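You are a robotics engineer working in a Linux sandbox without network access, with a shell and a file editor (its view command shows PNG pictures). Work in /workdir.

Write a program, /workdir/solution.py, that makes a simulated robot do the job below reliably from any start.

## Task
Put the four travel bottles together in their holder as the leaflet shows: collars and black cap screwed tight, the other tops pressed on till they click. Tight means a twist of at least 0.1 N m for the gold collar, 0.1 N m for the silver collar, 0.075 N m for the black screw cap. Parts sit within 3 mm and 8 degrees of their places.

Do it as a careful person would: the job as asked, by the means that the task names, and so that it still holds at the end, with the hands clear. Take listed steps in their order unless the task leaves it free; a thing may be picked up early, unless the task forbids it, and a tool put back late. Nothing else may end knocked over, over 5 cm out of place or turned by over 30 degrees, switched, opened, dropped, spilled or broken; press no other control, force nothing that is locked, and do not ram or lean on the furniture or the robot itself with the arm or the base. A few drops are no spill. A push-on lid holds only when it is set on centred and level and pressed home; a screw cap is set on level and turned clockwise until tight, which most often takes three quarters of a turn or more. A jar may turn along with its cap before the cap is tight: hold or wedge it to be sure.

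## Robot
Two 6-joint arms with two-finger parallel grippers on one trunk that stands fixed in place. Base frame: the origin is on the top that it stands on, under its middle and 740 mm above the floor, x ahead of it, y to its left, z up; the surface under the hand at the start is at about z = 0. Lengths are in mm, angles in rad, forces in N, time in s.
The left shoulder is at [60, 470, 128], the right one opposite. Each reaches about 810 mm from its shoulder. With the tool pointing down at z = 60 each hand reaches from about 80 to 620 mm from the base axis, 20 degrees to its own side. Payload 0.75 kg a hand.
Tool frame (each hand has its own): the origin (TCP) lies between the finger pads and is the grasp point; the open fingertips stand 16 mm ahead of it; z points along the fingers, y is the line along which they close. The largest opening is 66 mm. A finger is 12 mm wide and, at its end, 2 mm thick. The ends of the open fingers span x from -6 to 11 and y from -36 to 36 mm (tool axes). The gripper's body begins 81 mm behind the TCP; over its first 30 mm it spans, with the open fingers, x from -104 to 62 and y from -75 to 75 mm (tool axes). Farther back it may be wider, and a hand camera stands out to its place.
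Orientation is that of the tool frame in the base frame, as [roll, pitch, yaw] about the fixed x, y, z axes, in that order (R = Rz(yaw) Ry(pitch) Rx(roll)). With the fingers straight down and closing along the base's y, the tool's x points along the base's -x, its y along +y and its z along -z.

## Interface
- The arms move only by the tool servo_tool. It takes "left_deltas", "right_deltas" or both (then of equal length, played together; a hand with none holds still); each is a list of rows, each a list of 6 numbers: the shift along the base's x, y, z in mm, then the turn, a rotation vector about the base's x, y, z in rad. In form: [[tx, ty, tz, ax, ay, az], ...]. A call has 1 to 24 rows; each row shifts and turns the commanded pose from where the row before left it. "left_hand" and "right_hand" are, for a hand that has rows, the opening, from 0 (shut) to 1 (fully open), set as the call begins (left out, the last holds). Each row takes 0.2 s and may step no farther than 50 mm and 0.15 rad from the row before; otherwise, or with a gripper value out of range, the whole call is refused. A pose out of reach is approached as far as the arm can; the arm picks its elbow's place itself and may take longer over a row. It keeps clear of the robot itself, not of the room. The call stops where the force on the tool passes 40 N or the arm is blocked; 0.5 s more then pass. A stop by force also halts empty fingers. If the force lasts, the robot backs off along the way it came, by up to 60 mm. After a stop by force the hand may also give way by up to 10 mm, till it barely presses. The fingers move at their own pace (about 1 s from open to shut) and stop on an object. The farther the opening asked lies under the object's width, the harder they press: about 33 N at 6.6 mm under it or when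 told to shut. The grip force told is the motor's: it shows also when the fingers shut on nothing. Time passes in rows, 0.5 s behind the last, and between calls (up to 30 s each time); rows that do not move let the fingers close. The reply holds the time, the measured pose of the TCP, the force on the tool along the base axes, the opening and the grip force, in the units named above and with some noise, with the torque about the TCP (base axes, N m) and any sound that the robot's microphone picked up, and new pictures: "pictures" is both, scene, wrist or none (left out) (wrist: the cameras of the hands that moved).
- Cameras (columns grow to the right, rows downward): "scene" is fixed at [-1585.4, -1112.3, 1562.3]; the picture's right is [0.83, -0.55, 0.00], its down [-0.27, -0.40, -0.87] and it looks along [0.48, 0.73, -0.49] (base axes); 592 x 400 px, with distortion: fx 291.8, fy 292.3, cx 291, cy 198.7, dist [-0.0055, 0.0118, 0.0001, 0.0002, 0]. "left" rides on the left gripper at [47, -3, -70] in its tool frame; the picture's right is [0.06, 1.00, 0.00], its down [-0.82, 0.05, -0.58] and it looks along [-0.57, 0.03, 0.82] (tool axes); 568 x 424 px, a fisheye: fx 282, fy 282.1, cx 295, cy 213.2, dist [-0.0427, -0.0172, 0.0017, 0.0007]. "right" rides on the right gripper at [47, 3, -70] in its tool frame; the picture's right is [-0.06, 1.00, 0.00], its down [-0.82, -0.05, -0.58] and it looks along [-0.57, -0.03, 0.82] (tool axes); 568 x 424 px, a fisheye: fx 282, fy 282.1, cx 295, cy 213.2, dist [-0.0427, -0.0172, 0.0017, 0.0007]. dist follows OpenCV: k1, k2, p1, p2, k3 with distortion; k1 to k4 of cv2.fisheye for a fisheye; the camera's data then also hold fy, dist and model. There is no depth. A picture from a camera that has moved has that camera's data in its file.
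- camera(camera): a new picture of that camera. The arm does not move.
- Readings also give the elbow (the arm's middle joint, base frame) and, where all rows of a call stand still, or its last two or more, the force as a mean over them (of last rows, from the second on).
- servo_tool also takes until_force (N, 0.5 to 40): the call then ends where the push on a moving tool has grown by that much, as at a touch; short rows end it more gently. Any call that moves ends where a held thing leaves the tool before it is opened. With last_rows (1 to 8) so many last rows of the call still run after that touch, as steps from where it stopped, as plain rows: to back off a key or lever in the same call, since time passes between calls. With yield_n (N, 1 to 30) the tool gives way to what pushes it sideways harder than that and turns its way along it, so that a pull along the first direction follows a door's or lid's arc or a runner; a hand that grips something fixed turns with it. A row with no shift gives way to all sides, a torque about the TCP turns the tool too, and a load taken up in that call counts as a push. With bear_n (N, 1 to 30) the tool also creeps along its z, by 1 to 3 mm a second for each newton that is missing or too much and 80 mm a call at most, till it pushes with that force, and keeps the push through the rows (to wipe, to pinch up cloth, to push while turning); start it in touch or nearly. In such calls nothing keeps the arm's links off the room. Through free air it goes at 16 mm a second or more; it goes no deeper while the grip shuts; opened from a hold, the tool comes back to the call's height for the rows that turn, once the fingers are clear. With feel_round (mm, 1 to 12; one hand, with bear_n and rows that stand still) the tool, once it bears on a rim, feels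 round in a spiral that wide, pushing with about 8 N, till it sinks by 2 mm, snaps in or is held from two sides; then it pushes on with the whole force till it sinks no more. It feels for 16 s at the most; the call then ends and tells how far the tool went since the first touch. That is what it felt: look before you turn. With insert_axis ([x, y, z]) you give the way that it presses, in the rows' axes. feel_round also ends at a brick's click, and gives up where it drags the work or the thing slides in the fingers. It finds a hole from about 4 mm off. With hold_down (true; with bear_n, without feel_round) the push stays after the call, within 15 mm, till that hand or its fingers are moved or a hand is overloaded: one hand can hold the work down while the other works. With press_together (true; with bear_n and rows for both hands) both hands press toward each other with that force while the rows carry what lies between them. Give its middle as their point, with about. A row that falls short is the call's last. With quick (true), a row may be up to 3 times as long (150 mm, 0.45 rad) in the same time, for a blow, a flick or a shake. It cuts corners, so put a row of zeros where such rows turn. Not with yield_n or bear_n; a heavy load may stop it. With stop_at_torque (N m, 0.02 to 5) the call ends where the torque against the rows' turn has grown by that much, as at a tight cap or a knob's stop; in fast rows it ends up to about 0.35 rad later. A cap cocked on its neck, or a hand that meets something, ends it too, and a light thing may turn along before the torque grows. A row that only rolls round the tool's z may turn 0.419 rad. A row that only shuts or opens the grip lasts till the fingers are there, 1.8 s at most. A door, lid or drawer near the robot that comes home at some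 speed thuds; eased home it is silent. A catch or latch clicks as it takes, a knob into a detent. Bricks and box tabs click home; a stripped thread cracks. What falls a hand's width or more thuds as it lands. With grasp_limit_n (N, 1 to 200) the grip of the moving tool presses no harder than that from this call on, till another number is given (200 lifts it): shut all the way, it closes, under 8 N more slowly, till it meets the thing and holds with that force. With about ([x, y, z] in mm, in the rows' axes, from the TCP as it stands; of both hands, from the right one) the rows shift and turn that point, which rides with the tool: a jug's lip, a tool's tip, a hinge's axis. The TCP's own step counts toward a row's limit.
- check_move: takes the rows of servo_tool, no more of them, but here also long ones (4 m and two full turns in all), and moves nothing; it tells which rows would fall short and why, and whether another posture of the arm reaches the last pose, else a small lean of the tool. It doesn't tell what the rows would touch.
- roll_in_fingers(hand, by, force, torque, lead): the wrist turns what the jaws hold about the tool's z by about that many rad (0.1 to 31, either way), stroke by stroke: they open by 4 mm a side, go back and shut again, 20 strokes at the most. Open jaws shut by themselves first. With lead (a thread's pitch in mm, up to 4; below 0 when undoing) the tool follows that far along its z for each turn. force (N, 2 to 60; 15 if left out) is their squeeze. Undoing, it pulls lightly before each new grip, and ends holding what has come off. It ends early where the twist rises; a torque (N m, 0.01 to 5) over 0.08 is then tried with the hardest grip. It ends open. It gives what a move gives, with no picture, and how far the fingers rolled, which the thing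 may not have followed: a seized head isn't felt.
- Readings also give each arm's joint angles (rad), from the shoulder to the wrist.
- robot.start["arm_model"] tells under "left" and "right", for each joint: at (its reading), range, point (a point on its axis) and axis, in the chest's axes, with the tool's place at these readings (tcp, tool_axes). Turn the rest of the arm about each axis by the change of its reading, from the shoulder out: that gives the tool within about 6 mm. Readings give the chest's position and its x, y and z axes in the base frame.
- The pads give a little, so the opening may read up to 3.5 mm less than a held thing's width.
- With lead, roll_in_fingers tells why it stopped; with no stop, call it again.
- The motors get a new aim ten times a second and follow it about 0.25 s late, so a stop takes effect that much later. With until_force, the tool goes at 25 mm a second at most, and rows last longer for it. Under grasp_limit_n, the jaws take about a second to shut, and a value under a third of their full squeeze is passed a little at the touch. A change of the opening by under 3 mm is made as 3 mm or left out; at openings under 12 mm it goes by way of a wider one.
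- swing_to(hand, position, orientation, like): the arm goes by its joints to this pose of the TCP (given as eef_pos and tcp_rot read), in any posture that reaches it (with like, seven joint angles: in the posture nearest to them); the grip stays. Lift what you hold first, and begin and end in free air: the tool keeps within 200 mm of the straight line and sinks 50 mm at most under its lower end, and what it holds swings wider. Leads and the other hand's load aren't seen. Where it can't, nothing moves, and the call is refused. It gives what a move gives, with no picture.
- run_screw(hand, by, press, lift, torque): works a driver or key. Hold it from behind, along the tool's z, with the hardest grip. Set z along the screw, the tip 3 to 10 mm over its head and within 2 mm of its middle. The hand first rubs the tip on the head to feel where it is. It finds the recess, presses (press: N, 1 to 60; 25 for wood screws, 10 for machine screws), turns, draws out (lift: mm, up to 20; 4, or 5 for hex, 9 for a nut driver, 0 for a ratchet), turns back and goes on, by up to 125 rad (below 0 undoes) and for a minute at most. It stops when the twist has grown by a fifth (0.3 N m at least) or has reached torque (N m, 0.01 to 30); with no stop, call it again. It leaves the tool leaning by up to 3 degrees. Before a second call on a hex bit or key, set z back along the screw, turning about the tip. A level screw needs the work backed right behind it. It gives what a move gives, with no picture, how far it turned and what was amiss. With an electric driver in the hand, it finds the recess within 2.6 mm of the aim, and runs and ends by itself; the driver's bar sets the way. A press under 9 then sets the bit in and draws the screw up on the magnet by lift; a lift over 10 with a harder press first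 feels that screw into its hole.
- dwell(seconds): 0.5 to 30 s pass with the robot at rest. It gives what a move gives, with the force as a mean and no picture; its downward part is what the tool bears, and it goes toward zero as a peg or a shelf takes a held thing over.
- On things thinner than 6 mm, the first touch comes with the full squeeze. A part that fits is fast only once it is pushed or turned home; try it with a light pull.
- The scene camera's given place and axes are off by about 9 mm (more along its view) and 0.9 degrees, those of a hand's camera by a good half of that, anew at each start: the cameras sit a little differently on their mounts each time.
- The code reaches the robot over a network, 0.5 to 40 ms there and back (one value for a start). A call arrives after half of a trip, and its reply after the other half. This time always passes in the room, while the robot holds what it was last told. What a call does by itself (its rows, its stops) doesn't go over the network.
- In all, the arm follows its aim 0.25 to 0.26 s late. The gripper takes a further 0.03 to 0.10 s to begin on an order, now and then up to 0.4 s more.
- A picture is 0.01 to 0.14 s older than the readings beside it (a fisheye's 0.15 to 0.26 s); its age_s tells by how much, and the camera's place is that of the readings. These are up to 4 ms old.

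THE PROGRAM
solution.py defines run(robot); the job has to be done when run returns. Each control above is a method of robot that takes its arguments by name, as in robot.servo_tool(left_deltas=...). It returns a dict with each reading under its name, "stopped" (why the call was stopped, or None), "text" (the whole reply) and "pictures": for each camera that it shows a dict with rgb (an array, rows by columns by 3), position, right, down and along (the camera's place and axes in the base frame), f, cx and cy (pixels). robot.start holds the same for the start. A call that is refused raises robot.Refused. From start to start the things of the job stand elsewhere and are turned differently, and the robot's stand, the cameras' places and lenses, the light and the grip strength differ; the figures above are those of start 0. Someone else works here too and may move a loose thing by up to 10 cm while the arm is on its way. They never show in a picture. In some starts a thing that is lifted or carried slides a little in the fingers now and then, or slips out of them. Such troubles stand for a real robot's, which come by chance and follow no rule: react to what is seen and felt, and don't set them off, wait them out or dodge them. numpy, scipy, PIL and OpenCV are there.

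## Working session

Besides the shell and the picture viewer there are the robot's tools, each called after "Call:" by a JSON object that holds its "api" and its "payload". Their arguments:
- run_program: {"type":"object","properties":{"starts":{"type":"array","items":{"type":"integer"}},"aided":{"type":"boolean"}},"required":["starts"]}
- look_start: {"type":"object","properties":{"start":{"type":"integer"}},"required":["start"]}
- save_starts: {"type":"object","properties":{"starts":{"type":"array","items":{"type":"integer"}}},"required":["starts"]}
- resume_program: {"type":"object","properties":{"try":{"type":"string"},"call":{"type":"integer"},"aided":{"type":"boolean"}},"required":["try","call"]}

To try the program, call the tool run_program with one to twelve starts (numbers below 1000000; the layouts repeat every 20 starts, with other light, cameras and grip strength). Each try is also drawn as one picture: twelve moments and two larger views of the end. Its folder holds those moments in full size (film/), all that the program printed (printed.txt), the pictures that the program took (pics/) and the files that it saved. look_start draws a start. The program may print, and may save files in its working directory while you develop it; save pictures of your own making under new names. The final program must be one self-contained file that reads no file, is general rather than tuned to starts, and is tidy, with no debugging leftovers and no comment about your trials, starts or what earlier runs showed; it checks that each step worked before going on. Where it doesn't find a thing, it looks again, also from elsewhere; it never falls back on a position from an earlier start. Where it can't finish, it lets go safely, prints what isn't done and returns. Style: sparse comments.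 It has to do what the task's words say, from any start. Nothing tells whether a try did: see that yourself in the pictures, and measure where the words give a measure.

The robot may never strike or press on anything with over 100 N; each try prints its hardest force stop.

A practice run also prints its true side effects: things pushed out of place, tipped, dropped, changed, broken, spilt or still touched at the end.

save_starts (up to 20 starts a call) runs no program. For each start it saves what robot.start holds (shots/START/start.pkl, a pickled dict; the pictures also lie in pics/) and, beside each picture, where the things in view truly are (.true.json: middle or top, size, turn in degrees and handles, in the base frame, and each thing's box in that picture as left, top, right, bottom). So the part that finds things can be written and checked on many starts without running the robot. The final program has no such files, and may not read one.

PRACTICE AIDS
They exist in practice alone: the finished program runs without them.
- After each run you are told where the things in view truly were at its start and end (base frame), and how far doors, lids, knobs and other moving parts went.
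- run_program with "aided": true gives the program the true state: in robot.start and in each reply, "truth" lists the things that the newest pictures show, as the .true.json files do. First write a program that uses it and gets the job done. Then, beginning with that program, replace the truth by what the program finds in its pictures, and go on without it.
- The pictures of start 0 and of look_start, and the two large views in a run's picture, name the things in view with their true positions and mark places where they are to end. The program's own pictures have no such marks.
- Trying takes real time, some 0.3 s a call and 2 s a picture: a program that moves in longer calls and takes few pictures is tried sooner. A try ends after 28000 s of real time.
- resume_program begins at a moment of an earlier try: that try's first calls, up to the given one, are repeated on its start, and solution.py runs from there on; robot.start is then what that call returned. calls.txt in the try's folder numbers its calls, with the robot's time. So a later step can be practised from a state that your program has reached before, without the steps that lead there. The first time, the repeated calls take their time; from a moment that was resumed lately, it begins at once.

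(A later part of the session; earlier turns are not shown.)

```bash
cd /workdir && cat src/d_sight.py src/e_arm.py src/b_things.py
```

```text
UPRIGHT, LYING, INVERTED = 0, 90, 180
ROLLING = 'blue cap', 'black screw cap', 'red bulb', 'roller ball'


class Part(Body):
    """Its origin is the middle of its lower end, and its z points to its upper end."""

    def __init__(self, name, shape, stance):
        super().__init__(name, shape)
        self.usual, self.square = stance, name in POCKETS
        self.height, self.width = shape.high[2], 2 * shape.high[0]
        self.foot = 2 * shape.corners[shape.corners[:, 2] < .5, 0].max()
        self.lose(None)

    def lose(self, T):
        self.hint = None if T is None else apply(T, self.shape.centre)
        self.T, self.hand, self.on, self.fast, self.sure, self.tries = None, None, None, False, False, 0
        self.twists, self.turned, self.stalls, self.presses = [], 0., 0, 0

    @property
    def stance(self):
        return UPRIGHT if self.T[2, 2] > .75 else INVERTED if self.T[2, 2] < -.75 else LYING

    @property
    def middle(self):
        return apply(self.T, self.shape.centre)

    def grounded(self, R, spot):
        return pose(R, np.r_[spot - (R @ self.shape.centre)[:2], -(self.shape.corners @ R[2]).min()])

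    def resting(self, stance, spot, yaw):
        return self.grounded(rz(yaw) @ ry(stance * DEG), spot)

    def doubt(self, T, shift, turn, about=None):
        """Covariance of the pose, from deviations about the part's middle or another point."""
        A = carry_over(T[:3, 3] - (apply(T, self.shape.centre) if about is None else about))
        return A @ spread(shift, turn) @ A.T

    def guesses(self, stance, spot):
        yaws = range(0, 360, 30) if stance == LYING else range(0, 90, 18) if self.square else [0]
        for yaw in yaws:
            T = self.resting(stance, spot, yaw * DEG)
            yield T, self.doubt(T, (4, 4, .2), (.2, .2, 12 * (len(yaws) > 1)))


class Sight:
    """Finds things in the pictures and keeps the scene up to date."""

    def __init__(self, link):
        self.holder, self.rack, self.leaflet = Body('holder', HOLDER), Body('rack', RACK), Body('leaflet', LEAFLET)
        self.parts = {name: Part(name, shape, LYING if name in (*ROLLING, *HANGS) else UPRIGHT)
                      for name, shape in SHAPES.items()}
        self.scene = Scene(link, [self.holder, self.rack, self.leaflet, *self.parts.values()])

    def track(self, view, body, image=None, leeway=None, least=.55):
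        """Takes the body's place in this picture into the scene. It may have moved by `leeway` since last seen."""
        scene, image = self.scene, view.image() if image is None else image
        fit, moved = scene.fit(view, image, body), False
        if leeway is not None and fit.count and (fit.quality < .85 or fit.surprise > 40):
            loose = scene.fit(view, image, body, leeway)
            if loose.count > .7 * fit.count and loose.quality > fit.quality + (.15 if fit.surprise < 40 else -.05):
                fit, moved = loose, True
        fit.taken = fit.count >= 12 and fit.quality > least and fit.surprise < 40
        if fit.taken:
            fit.moved = leeway is not None and (moved or scene.mismatch(view, body, fit) > 22)
            if fit.moved:
                self.loosen(body, leeway)
            scene.absorb(view, body, fit)
        return fit

    def loosen(self, body, noise):
        """The body may have moved, with all that is on it."""
        rows = np.zeros((len(self.scene.P), 6))
        for part in [body] + [p for p in self.parts.values() if p.on is body]:
            rows[part.at] = carry_over(part.T[:3, 3] - body.T[:3, 3])
        self.scene.P += rows @ noise @ rows.T

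    def tell_ends(self, view, part):
        """Turns the part end for end if its outline, or the rim of its mouth, fits better so."""
        scene, image, scores = self.scene, view.image(), []
        poses = part.T, part.T @ pose(ry(math.pi), part.height * UP)
        if part.stance == LYING:
            poses = part.T, pose(p=part.middle) @ pose(rz(math.pi)) @ pose(p=-part.middle) @ part.T
        doubts = [part.doubt(T, (2, 2, .2), (0, 0, 3)) for T in poses]
        for part.T, doubt in zip(poses, doubts):
            fit = scene.fit(view, image, part, doubt)
            rim = part.shape.edges[fit.rows, 13] == RIM if fit.count else np.zeros(0, bool)
            scores.append(fit.quality + (fit.found[rim].mean() if rim.sum() > 12 else .42))
        part.T = poses[0]
        if scores[1] > scores[0]:
            scene.put(part, poses[1], doubts[1])
            self.track(view, part, image)

    def calibrate(self, views):
        """Finds the holder, and from it each arm's errors. False unless both cameras have seen it well."""
        scene, holder, found = self.scene, self.holder, []
        for view in views:
            search = Search(scene, [view])
            score, T, scale = search.fixture(holder, (.92, 1, 1.08))
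            if score > .2:
                camera = search.cameras[0]
                T = shifted(T, (camera[:3, 3] - T[:3, 3] - 26 * UP) * (1 - 1 / scale))
                fit = Fit(view.lens, view.image(), HOLDER, inv(camera) @ T, spread(5, 3), scene.others(view))
                if fit.quality > .65 and fit.count > 120:
                    found.append((view, fit, (camera @ fit.T)[:2, 3]))
        spot = np.median([f[2] for f in found] or [(0, 0)], 0)
        found = [f for f in found if norm(f[2] - spot) < 90]
        if any(sum(f[0].h == h for f in found) < 2 for h in HANDS):
            return False
        scene.put(holder, pose(p=[*spot, 0]), spread((50, 50, 0), (0, 0, 5)))
        for h in HANDS:
            for view in [v for v in views if v.h == h][:3]:
                self.track(view, scene.jaws[h])
        prior = scene.P.copy()
        for view, fit, _ in found:
            soft = np.linalg.inv(np.eye(6) + fit.information @ spread(1, 1.5))
            fit.information, fit.pull = soft @ fit.information, soft @ fit.pull
            scene.absorb(view, holder, fit)
        for _ in range(2):
            fits = [(view, scene.fit(view, view.image(), holder, spread(1, .3))) for view in views]
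            scene.P = prior.copy()
            for view, fit in fits:
                if fit.quality > .6 and fit.count > 60:
                    scene.absorb(view, holder, fit)
        return True

    def find_rack(self, views):
        score, T, _ = Search(self.scene, views).fixture(self.rack)
        if score > .3:
            self.scene.put(self.rack, T, spread((4, 4, 0), (0, 0, 2)))
            if sum(self.track(view, self.rack).taken for view in self.nearest(views, T[:3, 3], 8)) < 2:
                self.rack.T = None
        return self.rack.T is not None

    def find_leaflet(self, views):
        score, T, _ = Search(self.scene, views).fixture(self.leaflet)
        if score > .3:
            self.scene.put(self.leaflet, T, spread(0, 0))
        return self.leaflet.T is not None

    def nearest(self, views, point, n):
        ranked = []
        for view in views:
            P = apply(inv(self.scene.camera(view)[0]), point)
            hidden = any(crossings(shape, T, P[None], 2.)[0] < .6 for shape, T in self.scene.others(view))
            if view.lens.shows(view.lens.project(P), 15) and not hidden:
                ranked.append((norm(P) / unit(P)[2] ** .5, view))
        return [view for _, view in sorted(ranked, key=lambda r: r[0])[:n]]

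    def try_poses(self, part, views, guesses):
        """How well the part fits in the best of these poses at one spot, and the scene as it would then be."""
        scene, memo, ranked = self.scene, self.scene.memo(), []
        views, best = self.nearest(views, apply(guesses[0][0], part.shape.centre), 4), (0., None)
        images = [view.image() for view in views]
        for T, noise in guesses if views else ():
            scene.put(part, T, noise)
            fit = scene.fit(views[0], images[0], part)
            ranked.append((fit.count and fit.quality + .3 * fit.filled - .002 * fit.surprise, T, noise))
        for _, T, noise in sorted(ranked, key=lambda r: -r[0])[:3]:
            scene.restore(memo)
            scene.put(part, T, noise)
            fits = [self.track(view, part, image, least=.4) for view, image in zip(views, images)]
            score = sum(f.count ** .5 * f.quality * ramp(f.filled, .2, .6) * math.exp(-f.surprise / 100)
                        for f in fits if f.count) / (1 + sum(f.count ** .5 for f in fits))
            if score > best[0]:
                best = score, scene.memo()
        scene.restore(memo)
        return best

    def candidates(self, part, search, stances):
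        """Groups of poses to try, each with what the part would stand on."""
        for y in HOLES if part.name in HANGS else ():
            T = self.rack.T @ pose(p=(0, y, RACK.high[2] - HANGS[part.name]))
            yield [(T, part.doubt(T, (2, 2, .5), (1, 1, 0)))], self.rack
        for stance in stances:
            spots = search.spots(part, (part.width if stance == LYING else part.height) / 2, part.width)
            for strength, spot in spots[:16 if stance == part.usual else 6]:
                if strength > .35 * spots[0][0]:
                    yield list(part.guesses(stance, spot)), None

    def find(self, part, search, stances, least):
        """Puts the part where it fits best, if that is good enough; else notes that spot as worth a closer look."""
        best = .4, None, None
        for guesses, on in self.candidates(part, search, stances):
            score, memo = self.try_poses(part, search.views, guesses)
            if score > best[0]:
                best, part.hint = (score, memo, on), apply(guesses[0][0], part.shape.centre)
            if score > .85:
                break
        part.score = best[0]
        if best[0] > least:
            self.scene.restore(best[1])
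            part.on = best[2]
            search.exclude(part)
        return part.T is not None
# ---------------------------------------------------------------- driving soft joints with friction

STIFFNESS = np.array([43., 265., 227., 10.4, 37., 10.4])
JITTER = np.array([2, 3, 4, 2.5, 3.5, 3.5]) / 1000
TICK = .00153


class Trouble(Exception):
    pass


class Blocked(Trouble):
    pass


class Lost(Trouble):
    def __init__(self, part):
        super().__init__('not where it was')
        self.part = part


class Link:
    """The robot and its latest readings."""

    def __init__(self, robot):
        self.robot, self.reply, self.heard = robot, robot.start, ''

    def call(self, control, **arguments):
        try:
            self.reply = getattr(self.robot, control)(**arguments)
        except self.robot.Refused as refusal:
            raise Blocked(str(refusal))
        self.heard += ' '.join(line for line in self.reply['text'].splitlines() if line.startswith('heard'))
        return self.reply

    def joints(self, h):
        return np.delete(np.array(self.reply[h + '_joint angles'], float), 2)

    def opening(self, h):
        return self.reply[h + '_opening']


def paced(length, top):
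    """Shares of the way after each row: a brisk start and a gentle arrival, so that no joint overshoots."""
    start, end = (.3, .6), (.04, .12, .25, .45, .7)
    for n in range(1, 999):
        steps = np.full(n, top)
        steps[:2] = np.minimum(steps[:2], start[:n])
        steps[::-1][:5] = np.minimum(steps[::-1][:5], end[:n])
        if steps.sum() >= length:
            break
    return np.cumsum(steps) / steps.sum()


def in_rows(twist):
    return np.maximum(norm(twist[..., :3]) / 48, norm(twist[..., 3:]) / .145)


class Arm:
    """Joint-space control. The aim leads each joint by its sag and by its frictional play, both learnt on the way."""
    COMMAND, PLAY, SAG, REST = slice(0, 6), slice(6, 12), slice(12, 18), slice(18, 24)

    def __init__(self, link, h):
        self.link, self.h = link, h
        self.x = np.r_[np.zeros(6), 4.5, 11, 8.5, 2.5, 2.5, 4.5, 0, 3, 2.2, 20, 15, 0, np.zeros(6)] / 1000
        self.P = np.diag(np.r_[np.zeros(6), 1.5, 3, 3, 1.5, 1.5, 1.5, 0, .7, 1, 10, 12, 0, np.full(6, 2)] ** 2) / 1e6
        self.forget_aim()

    @property
    def q(self):
        return self.link.joints(self.h)

    @property
    def play(self):
        return np.maximum(self.x[self.PLAY], .001)

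    @property
    def bearing(self):
        return self.link.reply[self.h + '_ft_force'][2] > 11.5

    def sag(self, q):
        return self.x[self.SAG] * gravity_load(self.h, q) + self.x[self.REST]

    @property
    def lead(self):
        return self.aim - self.q + self.sag(self.q)

    def forget_aim(self):
        self.aim = self.q - self.sag(self.q)
        self.P[:6], self.P[:, :6] = 0, 0
        self.P[:6, :6] = spread(5, 1)

    def send(self, aims, still=1, opening=None, pictures='none', **options):
        """Plays the aims as rows; false if the robot broke off."""
        rows, last = [], fk(self.h, self.aim)
        for aim in aims:
            T = fk(self.h, aim)
            step = twist_to(last, T)
            n = int(in_rows(step) / 1.02) + 1
            rows += [(step / n).tolist()] * n
            last, self.aim = T, aim
        rows += [[0.] * 6] * still
        if opening is not None:
            options[self.h + '_hand'] = min(1., opening / STROKE)
        for k in range(0, len(rows), 24):
            reply = self.link.call('servo_tool', **{self.h + '_deltas': rows[k:k + 24]}, **options,
                                   pictures=pictures if k + 24 >= len(rows) else 'none')
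            if reply['stopped'] or 'as far as the arm can' in reply['text']:
                self.forget_aim()
                return False
        return True

    def follow(self, path, free=True, **options):
        """Takes the joints through `path`; `free` tells that nothing is touched on the way."""
        start, play = self.q, self.play
        lead, turned, aims = np.zeros(6), start, []
        for q in path:
            going = abs(q - turned) > .6 * TICK
            lead = np.where(going, np.sign(q - turned) * play, lead)
            turned = np.where(going, q, turned)
            aims.append(q - self.sag(q) + lead)
        if not self.send(aims, **options):
            return False
        if free and not self.bearing:
            self.learn(self.q - start, lead)
        return True

    def learn(self, moved, lead):
        kept = math.exp(-norm(moved) / .5 - .03)
        self.x[self.REST] *= kept
        self.P[self.REST] *= kept
        self.P[:, self.REST] *= kept
        self.P[self.REST, self.REST] += np.eye(6) * (1 - kept ** 2) * .002 ** 2
        slid = (abs(moved) > 1.5 * TICK) & (moved * lead > 0)
        side = np.sign(np.where(slid, lead, self.lead))
        mixed = np.eye(6)
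        mixed[3:, 3:] = fk(self.h, self.aim)[:3, :3]
        rates = np.linalg.solve(jacobian(self.h, self.aim), mixed)
        H = np.c_[rates, -np.diag(side), np.diag(gravity_load(self.h, self.q)), np.eye(6)]
        sigma = np.hypot(JITTER, .3 * self.play * ramp(norm(moved), .03, .3))
        sigma[~slid & (abs(self.lead) < self.play + JITTER)] = 1
        gain = self.P @ H.T @ np.linalg.inv(H @ self.P @ H.T + np.diag(sigma ** 2))
        step = gain @ (side * self.play - self.lead)
        self.P -= gain @ H @ self.P
        self.x[6:] += step[6:]
        self.aim = self.aim + rates @ step[:6]

    def run(self, postures, speed=1., **options):
        """Follows the line through the postures at `speed` times the longest row."""
        postures = np.array([self.q, *postures])
        poses = [fk(self.h, q) for q in postures]
        way = np.cumsum([0] + [in_rows(twist_to(a, b)) + 1e-6 for a, b in zip(poses, poses[1:])])
        at = paced(way[-1], speed) * way[-1]
        return self.follow(np.array([np.interp(at, way, column) for column in postures.T]).T, **options)
FINGERS = {side: finger(side) for side in (1, -1)}
JAWS = open_jaws(JAW_EDGES)
WRIST_PARTS = Shape(box((-30, 45), (-75, 75), (-112, -80)), box((-104, 62), (-28, 28), (-150, -81)),
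                    box((-35, 35), (-35, 35), (-215, -112)), box((30, 66), (-22, 22), (-90, -64)))

POCKETS = {'spray bottle': (90, 19), 'dropper bottle': (25, 16), 'roller bottle': (-33, 13),
           'dabber bottle': (-90, 17)}
HOLES = 67.5, 22.5, -22.5, -67.5
HANGS = {'spray pump': 61.5, 'pipette': 57.5, 'glass stopper': 42}


def holder_shape(hx=32, hy=125, top=26, pockets=POCKETS.values()):
    return Shape(box((-hx, hx), (-hy, hy), (0, top), 'wood'),
                 *[box((-11, 11), (s * hy, s * (hy + 22)), (0, 3)) for s in (1, -1)],
                 rims=[opening(square(y, half, top - 1.4), UP, 'wood', .7) for y, half in pockets])


def rack_shape(hx=16, hy=99, top=70, beam=20, post=8, foot=4.3, fx=24.9, hole=4.6):
    return Shape(box((-hx, hx), (-hy, hy), (top - beam, top), 'wood'), box((-fx, fx), (-hy, hy), (0, foot), 'wood'),
                 *[box((-hx, hx), (s * (hy - post), s * hy), (foot, top - beam), 'wood') for s in (1, -1)],
                 *[box((-11, 11), (s * hy, s * (hy + 22)), (0, 3)) for s in (1, -1)],
                 rims=[opening(ring(top, hole) + [0, -22.5, 0], UP, 'wood')])


HOLDER, RACK = holder_shape(), rack_shape()
LEAFLET = Shape(Solid([(x, y, z) for y in (-210, 210) for x, z in ((0, 0), (193, 265), (193, 0))]))
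STANDING = [(Shape(turned(None, (0, 55), (900, 55), n=12)), np.eye(4))] + [
    (Shape(turned(None, (0, 100), (25, 100), n=12), turned(None, (25, 65), (170, 65), n=12)),
     pose(p=shoulder(h) * [1, 1, 0])) for h in HANDS]
# The wall behind the holder, and the strip along it where other things stand; in the holder's frame.
BACKGROUND = Shape(box((345, 420), (-900, 900), (0, 130)), box((400, 500), (-900, 900), (0, 900)))

# Plan views for the search: height, look, and rectangles (x, y, half x, half y, weight).
PLANS = {
    'holder': (26, 'wood', [(0, 0, 42, 135, -.5), (0, 0, 32, 125, 1)] + [(0, y, a, a, -1.5) for y, a in POCKETS.values()]),
    'rack': (70, 'wood', [(8, 0, 24, 110, -.8), (0, 0, 16, 99, 1), (0, 0, 7, 80, .2)]),
    'leaflet': (0, 'white', [(-5, 0, 25, 235, -1), (10, 0, 10, 210, 1.5)])}

SHAPES = {
    'spray bottle': bottle('blue', 18, 5.8, 55.8, 60, 15.2, 9.6, 74),
    'dropper bottle': bottle('green', 15, 4.8, 49.7, 54, 12.2, 8.1, 68),
    'roller bottle': bottle('orange', 12, 3.8, 55.7, 60, 9.2, 7.1, 74),
    'dabber bottle': bottle('magenta', 16, 5.2, 35.7, 40, 13.2, 8.1, 54),
    'blue cap': Shape(turned('blue', (0, 16.85), (45.5, 16.85), (46.1, 16.2)), rims=[opening(ring(0, 14), -UP, 'blue')]),
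    'gold collar': Shape(turned('gold', (0, 16.5), (1.8, 16.5)), turned('gold', (1.8, 13.6), (12.8, 13.6), (14.3, 12.5)),
                         rims=[opening(ring(14.3, 6.45), UP, 'gold', .15)]),
    'red bulb': Shape(turned('red', (0, 8.2), (21, 9), (26, 8.7), (30.5, 7.3), (33.3, 4)),
                      rims=[opening(ring(0, 4.3), -UP, 'red')]),
    'black screw cap': Shape(turned('black', (0, 11), (29.2, 11), (30, 10.2)), rims=[opening(ring(0, 7.7), -UP, 'silver')]),
    'silver collar': Shape(turned('silver', (0, 12), (12.8, 12), (14.3, 11.2), slop=.3),
                           rims=[opening(ring(14.3, 4.6), UP, 'silver', .15)]),
    'spray head': Shape(turned('black', (0, 7), (13.3, 7), (13.9, 6.4))),
    'roller ball': Shape(turned('white', (0, 3.2), (1, 3.9), (8, 3.9), slop=.3),
                         turned('white', (8, 6.9), (16, 6.9), (19.7, 5.2), slop=.3),
                         turned('silver', (19.7, 4), (22, 2.8), (23, 1), slop=.5)),
    'spray pump': Shape(turned('white', (0, 1.55), (54, 1.55), n=12), turned(None, (54, 4), (61.5, 4)),
                        turned('white', (61.5, 9), (63, 9)), turned('white', (63, 6.05), (76.4, 6.05)),
                        turned('white', (76.4, 2), (85.3, 2), n=12)),
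    'pipette': Shape(turned('white', (0, 1), (8, 3.4), (57.5, 3.4), n=12), turned('white', (57.5, 7.5), (59, 7.5)),
                     turned('white', (59, 4.1), (72.7, 4.1), (73.4, 3.4))),
    'glass stopper': Shape(turned('pink', (0, 1.5), (34, 1.5), n=12), turned(None, (34, 4), (42, 4)),
                           turned('pink', (42, 7), (46.6, 8.7), (59, 8.6), (72.2, 2.1)))}
```

```bash
cd /workdir && cat dev/harness.py dev/m_job.py dev/ov.sh; cat src/h_desk.py src/f_room.py
```

```text
import pickle as _pk, sys as _sys, time as _time, traceback as _tb
np.set_printoptions(precision=2, suppress=True, linewidth=220)
REC = None
class Rec:
    def __init__(s, robot):
        global REC; REC = s
        s._r = robot; s.touched = set(); s.start = robot.start; s.Refused = robot.Refused; s.f = open('calls.pkl', 'wb'); s.n = 0; s.truth = {}; s.last = robot.start; s.g = open('looks.pkl', 'wb'); s.ctl = open('ctl.txt', 'w', buffering=1)
        _pk.dump(('start', {}, robot.start), s.f)
        for t in robot.start.get('truth') or []: s.truth[t['name']] = t
    def __getattr__(s, name):
        def call(**k):
            r = getattr(s._r, name)(**k); s.n += 1
            _pk.dump((name, k, r), s.f); s.f.flush()
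            for t in r.get('truth') or []:
                o = s.truth.get(t['name']); s.truth[t['name']] = t
                if o and t['name'] not in s.touched and norm(np.array(o['centre']) - t['centre']) > 4: print('   MOVED', s.n, t['name'], o['centre'], t['centre'], o['yaw'], t['yaw'], t['tilt'])
            if 'time_s' in r: s.last = r
            if r.get('stopped'): print('   STOP', s.n, name, r['stopped'])
            for l in r.get('text', '').splitlines():
                if not l.startswith(('stop', 'time_s', 'left_', 'right_', 'chest', 'left joints', 'right joints')) and name != 'camera' and l.strip(): print('   TEXT', s.n, l[:300])
            return r
        return call
def log(*a): print(f'[{REC.n} {REC.last["time_s"]:.0f}s]', *a)
_follow = Arm.follow
def _f(s, path, free=True, **o):
    q0 = s.q; ok = _follow(s, path, free, **o)
    print(REC.n, s.h[0], len(path), int(free), 'mv', ((path[-1]-q0)*1e3).round().astype(int), 'err', ((s.q-path[-1])*1e3).round().astype(int), 'mm', twist_to(fk(s.h,path[-1]),fk(s.h,s.q))[:3].round(1), 'lead', (s.lead*1e3).round().astype(int), 'play', (s.play*1e3).round(1), file=REC.ctl)
    return ok
Arm.follow = _f
_view = Scene.view
def _v(s, h, p):
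    v = _view(s, h, p); v.idx = REC.n; return v
Scene.view = _v
def note(scene, view, tag=''):
    _pk.dump((view.idx, view.h, tag, scene.x.copy(), dict(scene.seen_from), [(b.T, b.hand) for b in scene.bodies]), REC.g); REC.g.flush()
def harness(main):
    def run(robot):
        out = _sys.stdout; _sys.stdout = open('out.txt', 'w', buffering=1); t = _time.process_time()
        try: main(Rec(robot))
        except Exception: _tb.print_exc(file=_sys.stdout); print(_tb.format_exc()[-600:], file=out)
        print('cpu', _time.process_time() - t); _sys.stdout = out
    return run
def tr(n):
    t = REC.truth.get(n); return t and '(%g %g z%g yaw%g tilt%g)' % (*t['centre'][:2], t['foot_top_z'][0], t['yaw'], t['tilt'])
def ft(hand):
    r = hand.link.reply; return 'F%s M%s op %.1f %.0fN' % (np.round(r.get(hand.h + '_mean force', r[hand.h + '_ft_force'])).astype(int), np.array(r[hand.h + '_moment']), hand.opening, r[hand.h + '_finger_force'])

_pih = Scene.put_in_hand
def _p(s, b, h, n): REC.touched.add(b.name); return _pih(s, b, h, n)
Scene.put_in_hand = _p
def wrap(cls, name, before=None, after=None):
    f = getattr(cls, name)
    def g(s, *a, **k):
        if before: before(s, *a)
        r = f(s, *a, **k)
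        if after: after(s, r, *a)
        return r
    setattr(cls, name, g)
def key(step, g): return [k for k, v in step.grips.items() if v is g][0]
def est(d, p):
    T = d.scene.placed(p)[0]; return '[%.0f %.0f z%.0f tilt%.0f]' % (*apply(T, p.shape.centre)[:2], T[2, 3], np.degrees(np.arccos(np.clip(T[2, 2], -1, 1))))
def a_observe(d, r, view, *focus):
    note(d.scene, view, ','.join(p.name for p in focus))
    if focus and not all(r): log('    unseen', [p.name for p, k in zip(focus, r) if not k], [tr(p.name) for p, k in zip(focus, r) if not k])
    for p in focus:
        if p.hand:
            w = p.T[:3, 3] + d.grip.at * p.T[:3, 2] - (d.grip.T[:3, 3] + d.grip.at * d.grip.T[:3, 2]); a = np.degrees(norm(cross(p.T[:3, 2], d.grip.T[:3, 2])))
            t = REC.truth.get(p.name); T = d.scene.placed(p)[0]; e = np.degrees(np.arccos(np.clip(T[2, 2], -1, 1)))
            if norm(w) > 2.5 or a > 4 or t and abs(e - t['tilt']) > 3.5: log('    in hand off', w.round(1), '%.0fdeg' % a, est(d, p), tr(p.name))
def a_peck(d, r, step, hand, goal, gate, ahead, across):
    m = hand.miss(goal(0), PAD)
    if not r: log('   peck', gate, (ahead, across), 'z %.1f' % -m[2], ft(hand), tr(step.name), tr(step.bottle))
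def a_leave(d, r, step, hand):
    p = d.parts[step.name]; log('  left', 'FAST' if p.fast else '', apply(inv(d.target(step)), p.T[:3, 3]).round(1), tr(step.name), tr(step.bottle))
def a_stroke(d, r, step, hand):
    tw = d.parts[step.name].twists; log('  stroke', r, len(tw), '%.1frad' % d.parts[step.name].turned, 'med %.2f' % np.median(tw), 'max %.2f' % max(tw[:-2] or [0]), np.array(tw[-5:]), ft(hand))
wrap(Job, 'observe', after=a_observe); wrap(Job, 'peck', after=a_peck); wrap(Job, 'leave', after=a_leave); wrap(Job, 'stroke', after=a_stroke)
wrap(Job, 'take', before=lambda d, st, h, g, sp: log(st.name, 'take', h, key(st, g), est(d, d.parts[st.name]), tr(st.name)))
wrap(Job, 'set_down', after=lambda d, r, p, hand, T: log('  set down', est(d, p), tr(p.name)))
wrap(Job, 'press', after=lambda d, r, hand, *a: log('  press', r, ft(hand)))
wrap(Job, 'recover', before=lambda d, t: log('TROUBLE', repr(t), ft(d.hands[d.active])))
wrap(Job, 'seek', after=lambda d, r, p, *a: log('  found' if r else '  NOT found', p.name, '%.2f' % p.score, r and est(d, p), tr(p.name)))
wrap(Job, 'check_end', before=lambda d, p: log('  end?', p.T[:2, 2]), after=lambda d, r, p: log('  end:', p.T[:2, 2]))
wrap(Job, 'click', before=lambda d, st: log(st.name, 'click', est(d, d.parts[st.name]), tr(st.name)))
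wrap(Job, 'straighten', before=lambda d, st: log(st.name, 'straighten', est(d, d.base(st)), tr(st.bottle)))
wrap(Job, 'tug', after=lambda d, r, st: log(st.name, 'tug', d.parts[st.name].fast, tr(st.name), tr(st.bottle)))
def a_stock(d, r):
    log('stock', d.sight.holder.T[:2, 3].round(), d.sight.leaflet.T is not None, ' '.join('%.0f' % (100 * p.score) for p in d.parts.values()))
    for n, p in d.parts.items():
        if p.T is None or n in REC.truth and norm(p.middle - REC.truth[n]['centre']) > 20: log('BAD STOCK', n, tr(n))
wrap(Job, 'take_stock', after=a_stock)
wrap(Job, 'carry_out', after=lambda d, r, st: st is STEPS[-1] and log('ALL DONE'))
_co = Job.carry_out
def co(d, st):
    try: return _co(d, st)
    except Exception: log('FAILED', st.name); _tb.print_exc(file=_sys.stdout); raise
Job.carry_out = co
import os as _os
START = int(_os.getcwd().split('start')[-1]) if 'start' in _os.getcwd() else -1
run = harness(run)
for d in runs/$1_*; do echo "== $d $(tail -2 $d/out.txt | tr '\n' ' ' | cut -c1-100)"; grep -E "TROUBLE|FAILED|STOP|MOVED|straighten|found|STOCK|tug|Error|Stopped|in hand off|INJECT|thud|crack" $d/out.txt | grep -v perfume | sed -E 's/ M\[[^]]*\]//; s/ [0-9]+s\]/]/; s/ +/ /g' | cut -c1-150 | head -${2:-14}; done
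# ---------------------------------------------------------------- looking round with both hands

# Tool stations for the right hand (mirrored for the left): x, y, z, heading, tilt.
NEAR = [(250, -110, 230, 25, 0), (300, -20, 210, 55, 15), (170, -60, 200, 0, 20), (140, -240, 220, 20, -12),
        (260, -380, 220, 0, -5)]
FAR = [(400, -430, 220, -15, 0), (470, -300, 220, 0, 10), (400, -130, 220, 10, 0)]
PARKED = (250, -480, 260, 0, 0)


def station(h, x, y, z, heading, tilt):
    return ik(h, pose(tool_axes(SIDE[h] * heading * DEG, tilt * DEG), [x, SIDE[h] * y, z]))


def strain(q):
    """How awkward a posture is."""
    return 3 * ramp(slack(q), .25, 0) ** 2 + .25 * q[3] ** 2 + .04 * q[5] ** 2 + ramp(q[4], .7, .15)


class Desk:
    """Both hands. Only one works at a time, while the other is parked."""

    def __init__(self, robot):
        self.link = Link(robot)
        self.sight = Sight(self.link)
        self.scene, self.parts = self.sight.scene, self.sight.parts
        self.room = Room(self.scene)
        self.hands = {h: Hand(self.link, h, self.sight, self.room) for h in HANDS}
        self.active = 'left'

    def use(self, h):
        if h != self.active:
            self.hands[self.active].travel(station(self.active, *PARKED), STROKE)
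            self.active = h
        return self.hands[h]

    def survey(self, stations, higher=0):
        """A picture from each station with each hand, drawn back where the station has no room."""
        views = []
        for h in (OTHER[self.active], self.active):
            hand = self.use(h)
            for x, y, z, heading, tilt in stations:
                postures = [station(h, x - back, y, z + higher, heading, tilt) for back in (0, 40, 80, 120)]
                q = next((q for q in postures if slack(q) > 0 and hand.gap_at(q, STROKE) > 5), None)
                if q is not None:
                    hand.travel(q, STROKE, look=True)
                    views.append(hand.view())
        return views

    def look_at(self, point, headings, distance=130., slopes=(35, 50, 20)):
        """Takes a camera that far from the point, looking along one of the headings; None if neither can get there."""
        best = np.inf, None, None
        for h in HANDS:
            for heading in headings:
                for k, slope in enumerate(slopes):
                    for aside in (0, -20, 20):
                        sightline = tool_axes(heading, slope * DEG)[:, 2]
                        R = tool_axes(heading + aside * DEG, (slope - 25) * DEG)
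                        tool = pose(R, point - distance * sightline - R @ self.scene.mount(h)[:3, 3])
                        q = ik(h, tool)
                        if slack(q) > .05:
                            cost = strain(q) + .4 * k + .3 * abs(aside) / 20 + .7 * (h != self.active)
                            q = self.scene.joints_for(h, tool) if cost < best[0] else None
                            if q is not None and self.hands[h].gap_at(q, STROKE) > 12:
                                best = cost, h, q
        if best[1]:
            hand = self.use(best[1])
            hand.travel(best[2], STROKE, look=True)
            return hand.view()
# ---------------------------------------------------------------- keeping clear

def finger_points():
    depth, points = (-16, 36, 52, 80), []
    for z in (16, 12, 8, 3, -3, -10, -18, -27, -36, -46, -56, -68):
        x0, x1, y0, y1 = (np.interp(-z, depth, v) for v in
                          ((-6, -22, -26, -24), (10, 21, 26, 24), (0, 5, 7, 7), (2.5, 24, 27, 27)))
        points += [(x, y, z) for x in np.linspace(x0, x1, 3 if z > -15 else 4) for y in (y0, y1)]
    return np.array(points)


def skin(shape, spacing):
    points = []
    for solid in shape.solids:
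        low, high = solid.corners.min(0), solid.corners.max(0)
        grid = np.stack(np.meshgrid(*[np.linspace(a, b, int((b - a) / spacing) + 2) for a, b in zip(low, high)]), -1)
        points.append(grid[((grid == low) | (grid == high)).any(-1)])
    return np.vstack(points)


FINGER_POINTS, WRIST_POINTS = finger_points(), skin(WRIST_PARTS, 24)


def distance_to(points, shapes, limit):
    """Each point's distance to the nearest of the placed shapes, where that is under `limit`."""
    nearest, low, high = np.full(len(points), float(limit)), points.min(0) - limit, points.max(0) + limit
    for shape, T in shapes:
        centre, half = apply(T, shape.centre), abs(T[:3, :3]) @ (shape.high - shape.centre)
        if (centre + half > low).all() and (centre - half < high).all():
            near = np.nonzero((abs(points - centre) < half + limit).all(1))[0]
            if len(near):
                nearest[near] = np.minimum(nearest[near], shape.distance((points[near] - T[:3, 3]) @ T[:3, :3]))
    return nearest


class Room:
    """How far a hand keeps from everything else."""

    def __init__(self, scene):
        self.scene, self.background = scene, []

    def shapes(self, skip=()):
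        return STANDING + self.background + [(b.shape, b.T) for b in self.scene.bodies
                                             if b.T is not None and not b.hand and b not in skip]

    def gap(self, tool, opening, skip=(), load=None, floor=0., limit=20.):
        """The least clearance of the hand, and of its load (a shape and its pose in the tool), in mm."""
        fingers = FINGER_POINTS + [0, opening / 2, 0]
        near = np.vstack([fingers, fingers * [1, -1, 1]] + ([apply(load[1], load[0].corners[::2])] if load else []))
        near, far = apply(tool, near), apply(tool, WRIST_POINTS)
        points, room = np.vstack([near, far]), np.r_[np.zeros(len(near)), np.full(len(far), 6.)]
        return min((distance_to(points, self.shapes(skip), limit + 6) - room).min(), limit,
                   near[:, 2].min() + floor, far[:, 2].min() - 6)

    def arm_gap(self, h, q):
        _, joints, _ = chain(h, q)
        points = joints[2] + np.linspace(0, 1, 9)[:, None] * (joints[3] - joints[2])
        return min(distance_to(points, self.shapes()[len(STANDING):], 70).min(), points[:, 2].min()) - 45
```

```bash
cd /workdir && cat dev/ed.py dev/replay.py; grep -n "TROUBLE" -B3 -A3 runs/020_start58/out.txt | cut -c1-200; ls /tmp/lib_020.py; cat src/a_geo.py | sed -n 1,154p
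```

```text
def sub(f,a,b,n=1):
    s=open(f).read(); assert s.count(a)>=1,(f,a); open(f,'w').write(s.replace(a,b) if n==0 else s.replace(a,b,n))
def cut(f,a,b,new):
    s=open(f).read(); i=s.index(a); j=s.index(b,i) if b else len(s); open(f,'w').write(s[:i]+new+s[j:])
"""replay(run, libfile, stop): runs the job on the recorded replies; returns at call `stop`"""
import sys, pickle, importlib.util, numpy as np
np.set_printoptions(precision=2,suppress=True,linewidth=200)
class Done(BaseException): pass
class Tape:
    Refused = type('Refused', (Exception,), {})
    def __init__(s, run, stop):
        s.f = open(f'/workdir/runs/{run}/calls.pkl', 'rb'); s.start = pickle.load(s.f)[2]; s.n = 0; s.stop = stop; s.off = None
    def __getattr__(s, name):
        def call(**k):
            if s.n >= s.stop: raise Done
            try: n, kk, r = pickle.load(s.f)
            except EOFError: raise Done
            s.n += 1
            if s.off is None and (n != name or set(k) != set(kk) or any(np.shape(k[x]) != np.shape(kk[x]) or abs(np.array(k[x]) - kk[x]).max() > .05 for x in k if 'deltas' in x)):
                s.off = s.n; print('diverged at', s.n)
            return r
        return call
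def module(path):
    spec = importlib.util.spec_from_file_location('L', path); L = importlib.util.module_from_spec(spec); sys.modules['L'] = L; spec.loader.exec_module(L); return L
def replay(L, run, stop, hook=None):
    tape = Tape(run, stop); jobs = []; init = L.Job.__init__
    def keep(s, r): init(s, r); jobs.append(s)
    L.Job.__init__ = keep
    if hook: hook(tape)
    try: L.run(tape)
    except Done: pass
    L.Job.__init__ = init
    return jobs[0]
144-   MOVED 81 perfume box [570.0, -596.0, 55.0] [570.0, -440.0, 63.0] -88.0 -89.0 0
145-   MOVED 81 perfume box [570.0, -440.0, 63.0] [570.0, -518.0, 63.0] -89.0 -92.0 0
146-   MOVED 81 perfume box [570.0, -518.0, 63.0] [570.0, -596.0, 55.0] -92.0 -88.0 0
147:[81 181s] TROUBLE Trouble('no clear way') F[ 0  0 -6] M[-0.07  0.01 -0.07] op 14.5 33N
148-   MOVED 82 perfume box [570.0, -596.0, 55.0] [570.0, -440.0, 63.0] -88.0 -89.0 0
149-   MOVED 82 perfume box [570.0, -440.0, 63.0] [570.0, -518.0, 63.0] -89.0 -92.0 0
150-   MOVED 82 perfume box [570.0, -518.0, 63.0] [570.0, -596.0, 55.0] -92.0 -88.0 0
--
375-   MOVED 490 perfume box [570.0, -440.0, 63.0] [570.0, -518.0, 63.0] -89.0 -92.0 0
376-   MOVED 491 perfume box [570.0, -518.0, 63.0] [570.0, -440.0, 63.0] -92.0 -89.0 0
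377-   MOVED 491 perfume box [570.0, -440.0, 63.0] [570.0, -518.0, 63.0] -89.0 -92.0 0
378:[491 788s] TROUBLE Trouble('missed') F[ 0  0 -6] M[-0.09  0.   -0.02] op 35.6 0N
379-   MOVED 492 perfume box [570.0, -518.0, 63.0] [570.0, -440.0, 63.0] -92.0 -89.0 0
380-   MOVED 492 perfume box [570.0, -440.0, 63.0] [570.0, -518.0, 63.0] -89.0 -92.0 0
381-[492 789s] red bulb take left 90 [239 83 z9 tilt90] (242 87 z-5 yaw80 tilt88)
/tmp/lib_020.py
import math

import cv2
import numpy as np
from scipy.spatial import ConvexHull
from scipy.spatial.transform import Rotation

# ---------------------------------------------------------------- geometry and arm kinematics

HANDS = ('left', 'right')
SIDE = {'left': -1., 'right': 1.}
OTHER = {'left': 'right', 'right': 'left'}
UP = np.array([0., 0., 1.])
DEG = math.pi / 180
UPPER_ARM, FOREARM, WRIST = (60., 300.), 300., 199.7
JOINT_MIN = np.array([-1.2, -1.1, .36, -2.3, .15, -2.95])
JOINT_MAX = np.array([2.6, 1.17, 2.95, 2.3, 2.13, 2.95])
STROKE = 66.


def rot(w):
    return cv2.Rodrigues(np.asarray(w, float))[0]


def rotvec(R):
    return Rotation.from_matrix(R).as_rotvec()


def norm(v):
    return np.sqrt((np.asarray(v) ** 2).sum(-1))


def unit(v):
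    return np.asarray(v, float) / np.maximum(norm(v), 1e-12)[..., None]


def cross(a, b):
    a, b = np.asarray(a), np.asarray(b)
    return a[..., [1, 2, 0]] * b[..., [2, 0, 1]] - a[..., [2, 0, 1]] * b[..., [1, 2, 0]]


def ramp(x, zero, one):
    return np.clip((x - zero) / (one - zero), 0, 1)


def ry(a):
    c, s = math.cos(a), math.sin(a)
    return np.array([[c, 0, s], [0, 1., 0], [-s, 0, c]])


def rz(a):
    c, s = math.cos(a), math.sin(a)
    return np.array([[c, -s, 0], [s, c, 0], [0, 0, 1.]])


def pose(R=np.eye(3), p=(0, 0, 0)):
    T = np.eye(4)
    T[:3, :3], T[:3, 3] = R, p
    return T


def inv(T):
    return pose(T[:3, :3].T, -T[:3, :3].T @ T[:3, 3])


def apply(T, P):
    return np.asarray(P) @ T[:3, :3].T + T[:3, 3]


def shifted(T, d):
    return pose(T[:3, :3], T[:3, 3] + d)


def nudged(T, twist):
    return pose(rot(twist[3:6]) @ T[:3, :3], T[:3, 3] + twist[:3])


def twist_to(T, goal):
    return np.r_[goal[:3, 3] - T[:3, 3], rotvec(goal[:3, :3] @ T[:3, :3].T)]


def carry_over(lever):
    """Maps a twist about one point to the same twist about the point `lever` away."""
    A = np.eye(6)
    A[:3, 3:] = cross(np.eye(3), lever).T
    return A


def turn_onto(a, b):
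    c = cross(a, b)
    return rot(unit(c) * math.atan2(norm(c), a @ b))


def tool_axes(heading, tilt):
    """Fingers down, leaning forward along `heading` by `tilt`; the camera is behind them."""
    return rz(heading) @ ry(math.pi - tilt)


def shoulder(h):
    return np.array([60., -470. * SIDE[h], 128.])


def chain(h, q):
    """Tool pose, and a point and the axis of each joint."""
    s, base = SIDE[h], shoulder(h)
    R1 = rz(s * q[0])
    elbow = base + R1 @ ry(q[1]) @ np.array([UPPER_ARM[0], 0, UPPER_ARM[1]])
    R3 = R1 @ ry(q[1] + q[2])
    wrist = elbow + FOREARM * R3[:, 2]
    R4 = R3 @ rz(s * q[3])
    R = R4 @ ry(q[4]) @ rz(s * q[5])
    points = np.array([base, base, elbow, wrist, wrist, wrist])
    axes = np.array([s * UP, R1[:, 1], R1[:, 1], s * R3[:, 2], R4[:, 1], s * R[:, 2]])
    return pose(R, wrist + WRIST * R[:, 2]), points, axes


def fk(h, q):
    return chain(h, q)[0]


def jacobian(h, q):
    T, points, axes = chain(h, q)
    return np.r_[cross(axes, T[:3, 3] - points).T, axes.T]


def ik(h, T):
    s, a, b = SIDE[h], math.hypot(*UPPER_ARM), FOREARM
    x, y, z = T[:3, 3] - WRIST * T[:3, 2] - shoulder(h)
    d = math.sqrt(x * x + y * y + z * z)
    if not 60 < d < a + b:
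        return None
    azimuth = math.atan2(y, x)
    upper = math.atan2(math.hypot(x, y), z) - math.acos((a * a + d * d - b * b) / (2 * a * d))
    fore = upper + math.pi - math.acos((a * a + b * b - d * d) / (2 * a * b))
    lift = upper - math.atan2(*UPPER_ARM)
    M = (rz(azimuth) @ ry(fore)).T @ T[:3, :3]
    return np.array([s * azimuth, lift, fore - lift, s * math.atan2(M[1, 2], M[0, 2]),
                     math.acos(min(1, max(-1, M[2, 2]))), s * math.atan2(M[2, 1], -M[2, 0])])


def slack(q):
    """Distance to the nearest joint limit; negative where the posture is not allowed."""
    return -1. if q is None else min((q - JOINT_MIN).min(), (JOINT_MAX - q).min())


def gravity_load(h, q):
    T, points, axes = chain(h, q)
    masses = ((.8, .35 * points[1] + .65 * points[2], 2), (.35, .6 * points[2] + .4 * points[3], 3),
              (.4, .2 * points[2] + .8 * points[3], 4), (.7, points[3] + 85 * T[:3, 2] - 8 * T[:3, 0], 6))
    torque = np.zeros(6)
    for mass, centre, n in masses:
        arm = (centre - points[:n]) / 1000
        torque[:n] += 9.81 * mass * (axes[:n, 1] * arm[:, 0] - axes[:n, 0] * arm[:, 1])
    return torque
```

```bash
cd /workdir && grep -h "STOP" runs/*/out.txt | sed -E 's/[0-9.]+/N/g' | sort | uniq -c | sort -rn | head; grep -h "TEXT" runs/*/out.txt | sed -E 's/-?[0-9.]+/N/g' | cut -c1-200 | sort | uniq -c | sort -rn | head -20
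```

```text
     20    STOP N servo_tool stopped in row N (right hand): the force on the tool passed its limit at N N (the readings are from after the stop); the commanded pose is now the measured one
      2    STOP N servo_tool stopped in row N (left hand): the held thing left the tool; the commanded pose is now the measured one
      2    STOP N servo_tool stopped in row N (left hand): the force on the tool passed its limit at N N (the readings are from after the stop); the commanded pose is now the measured one
      1    STOP N servo_tool stopped in row N (right hand): the held thing left the tool; the commanded pose is now the measured one
      1    STOP N roll_in_fingers the arm has no room for the strokes
     96    TEXT N stops so far: N, the hardest at N N
     87    TEXT N heard: snap
      4    TEXT N stopped in row N (right hand): the force on the tool passed its limit at N N (the readings are from after the stop); the commanded pose is now the measured one
      1    TEXT N strokes: N
      1    TEXT N stopped: the arm has no room for the strokes
      1    TEXT N right hand out of reach, approached as far as the arm can: row N (row N: the arm would meet the robot's body; short by N mm and N rad)
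      1    TEXT N heard: thud
      1    TEXT N fingers rolled: N
```

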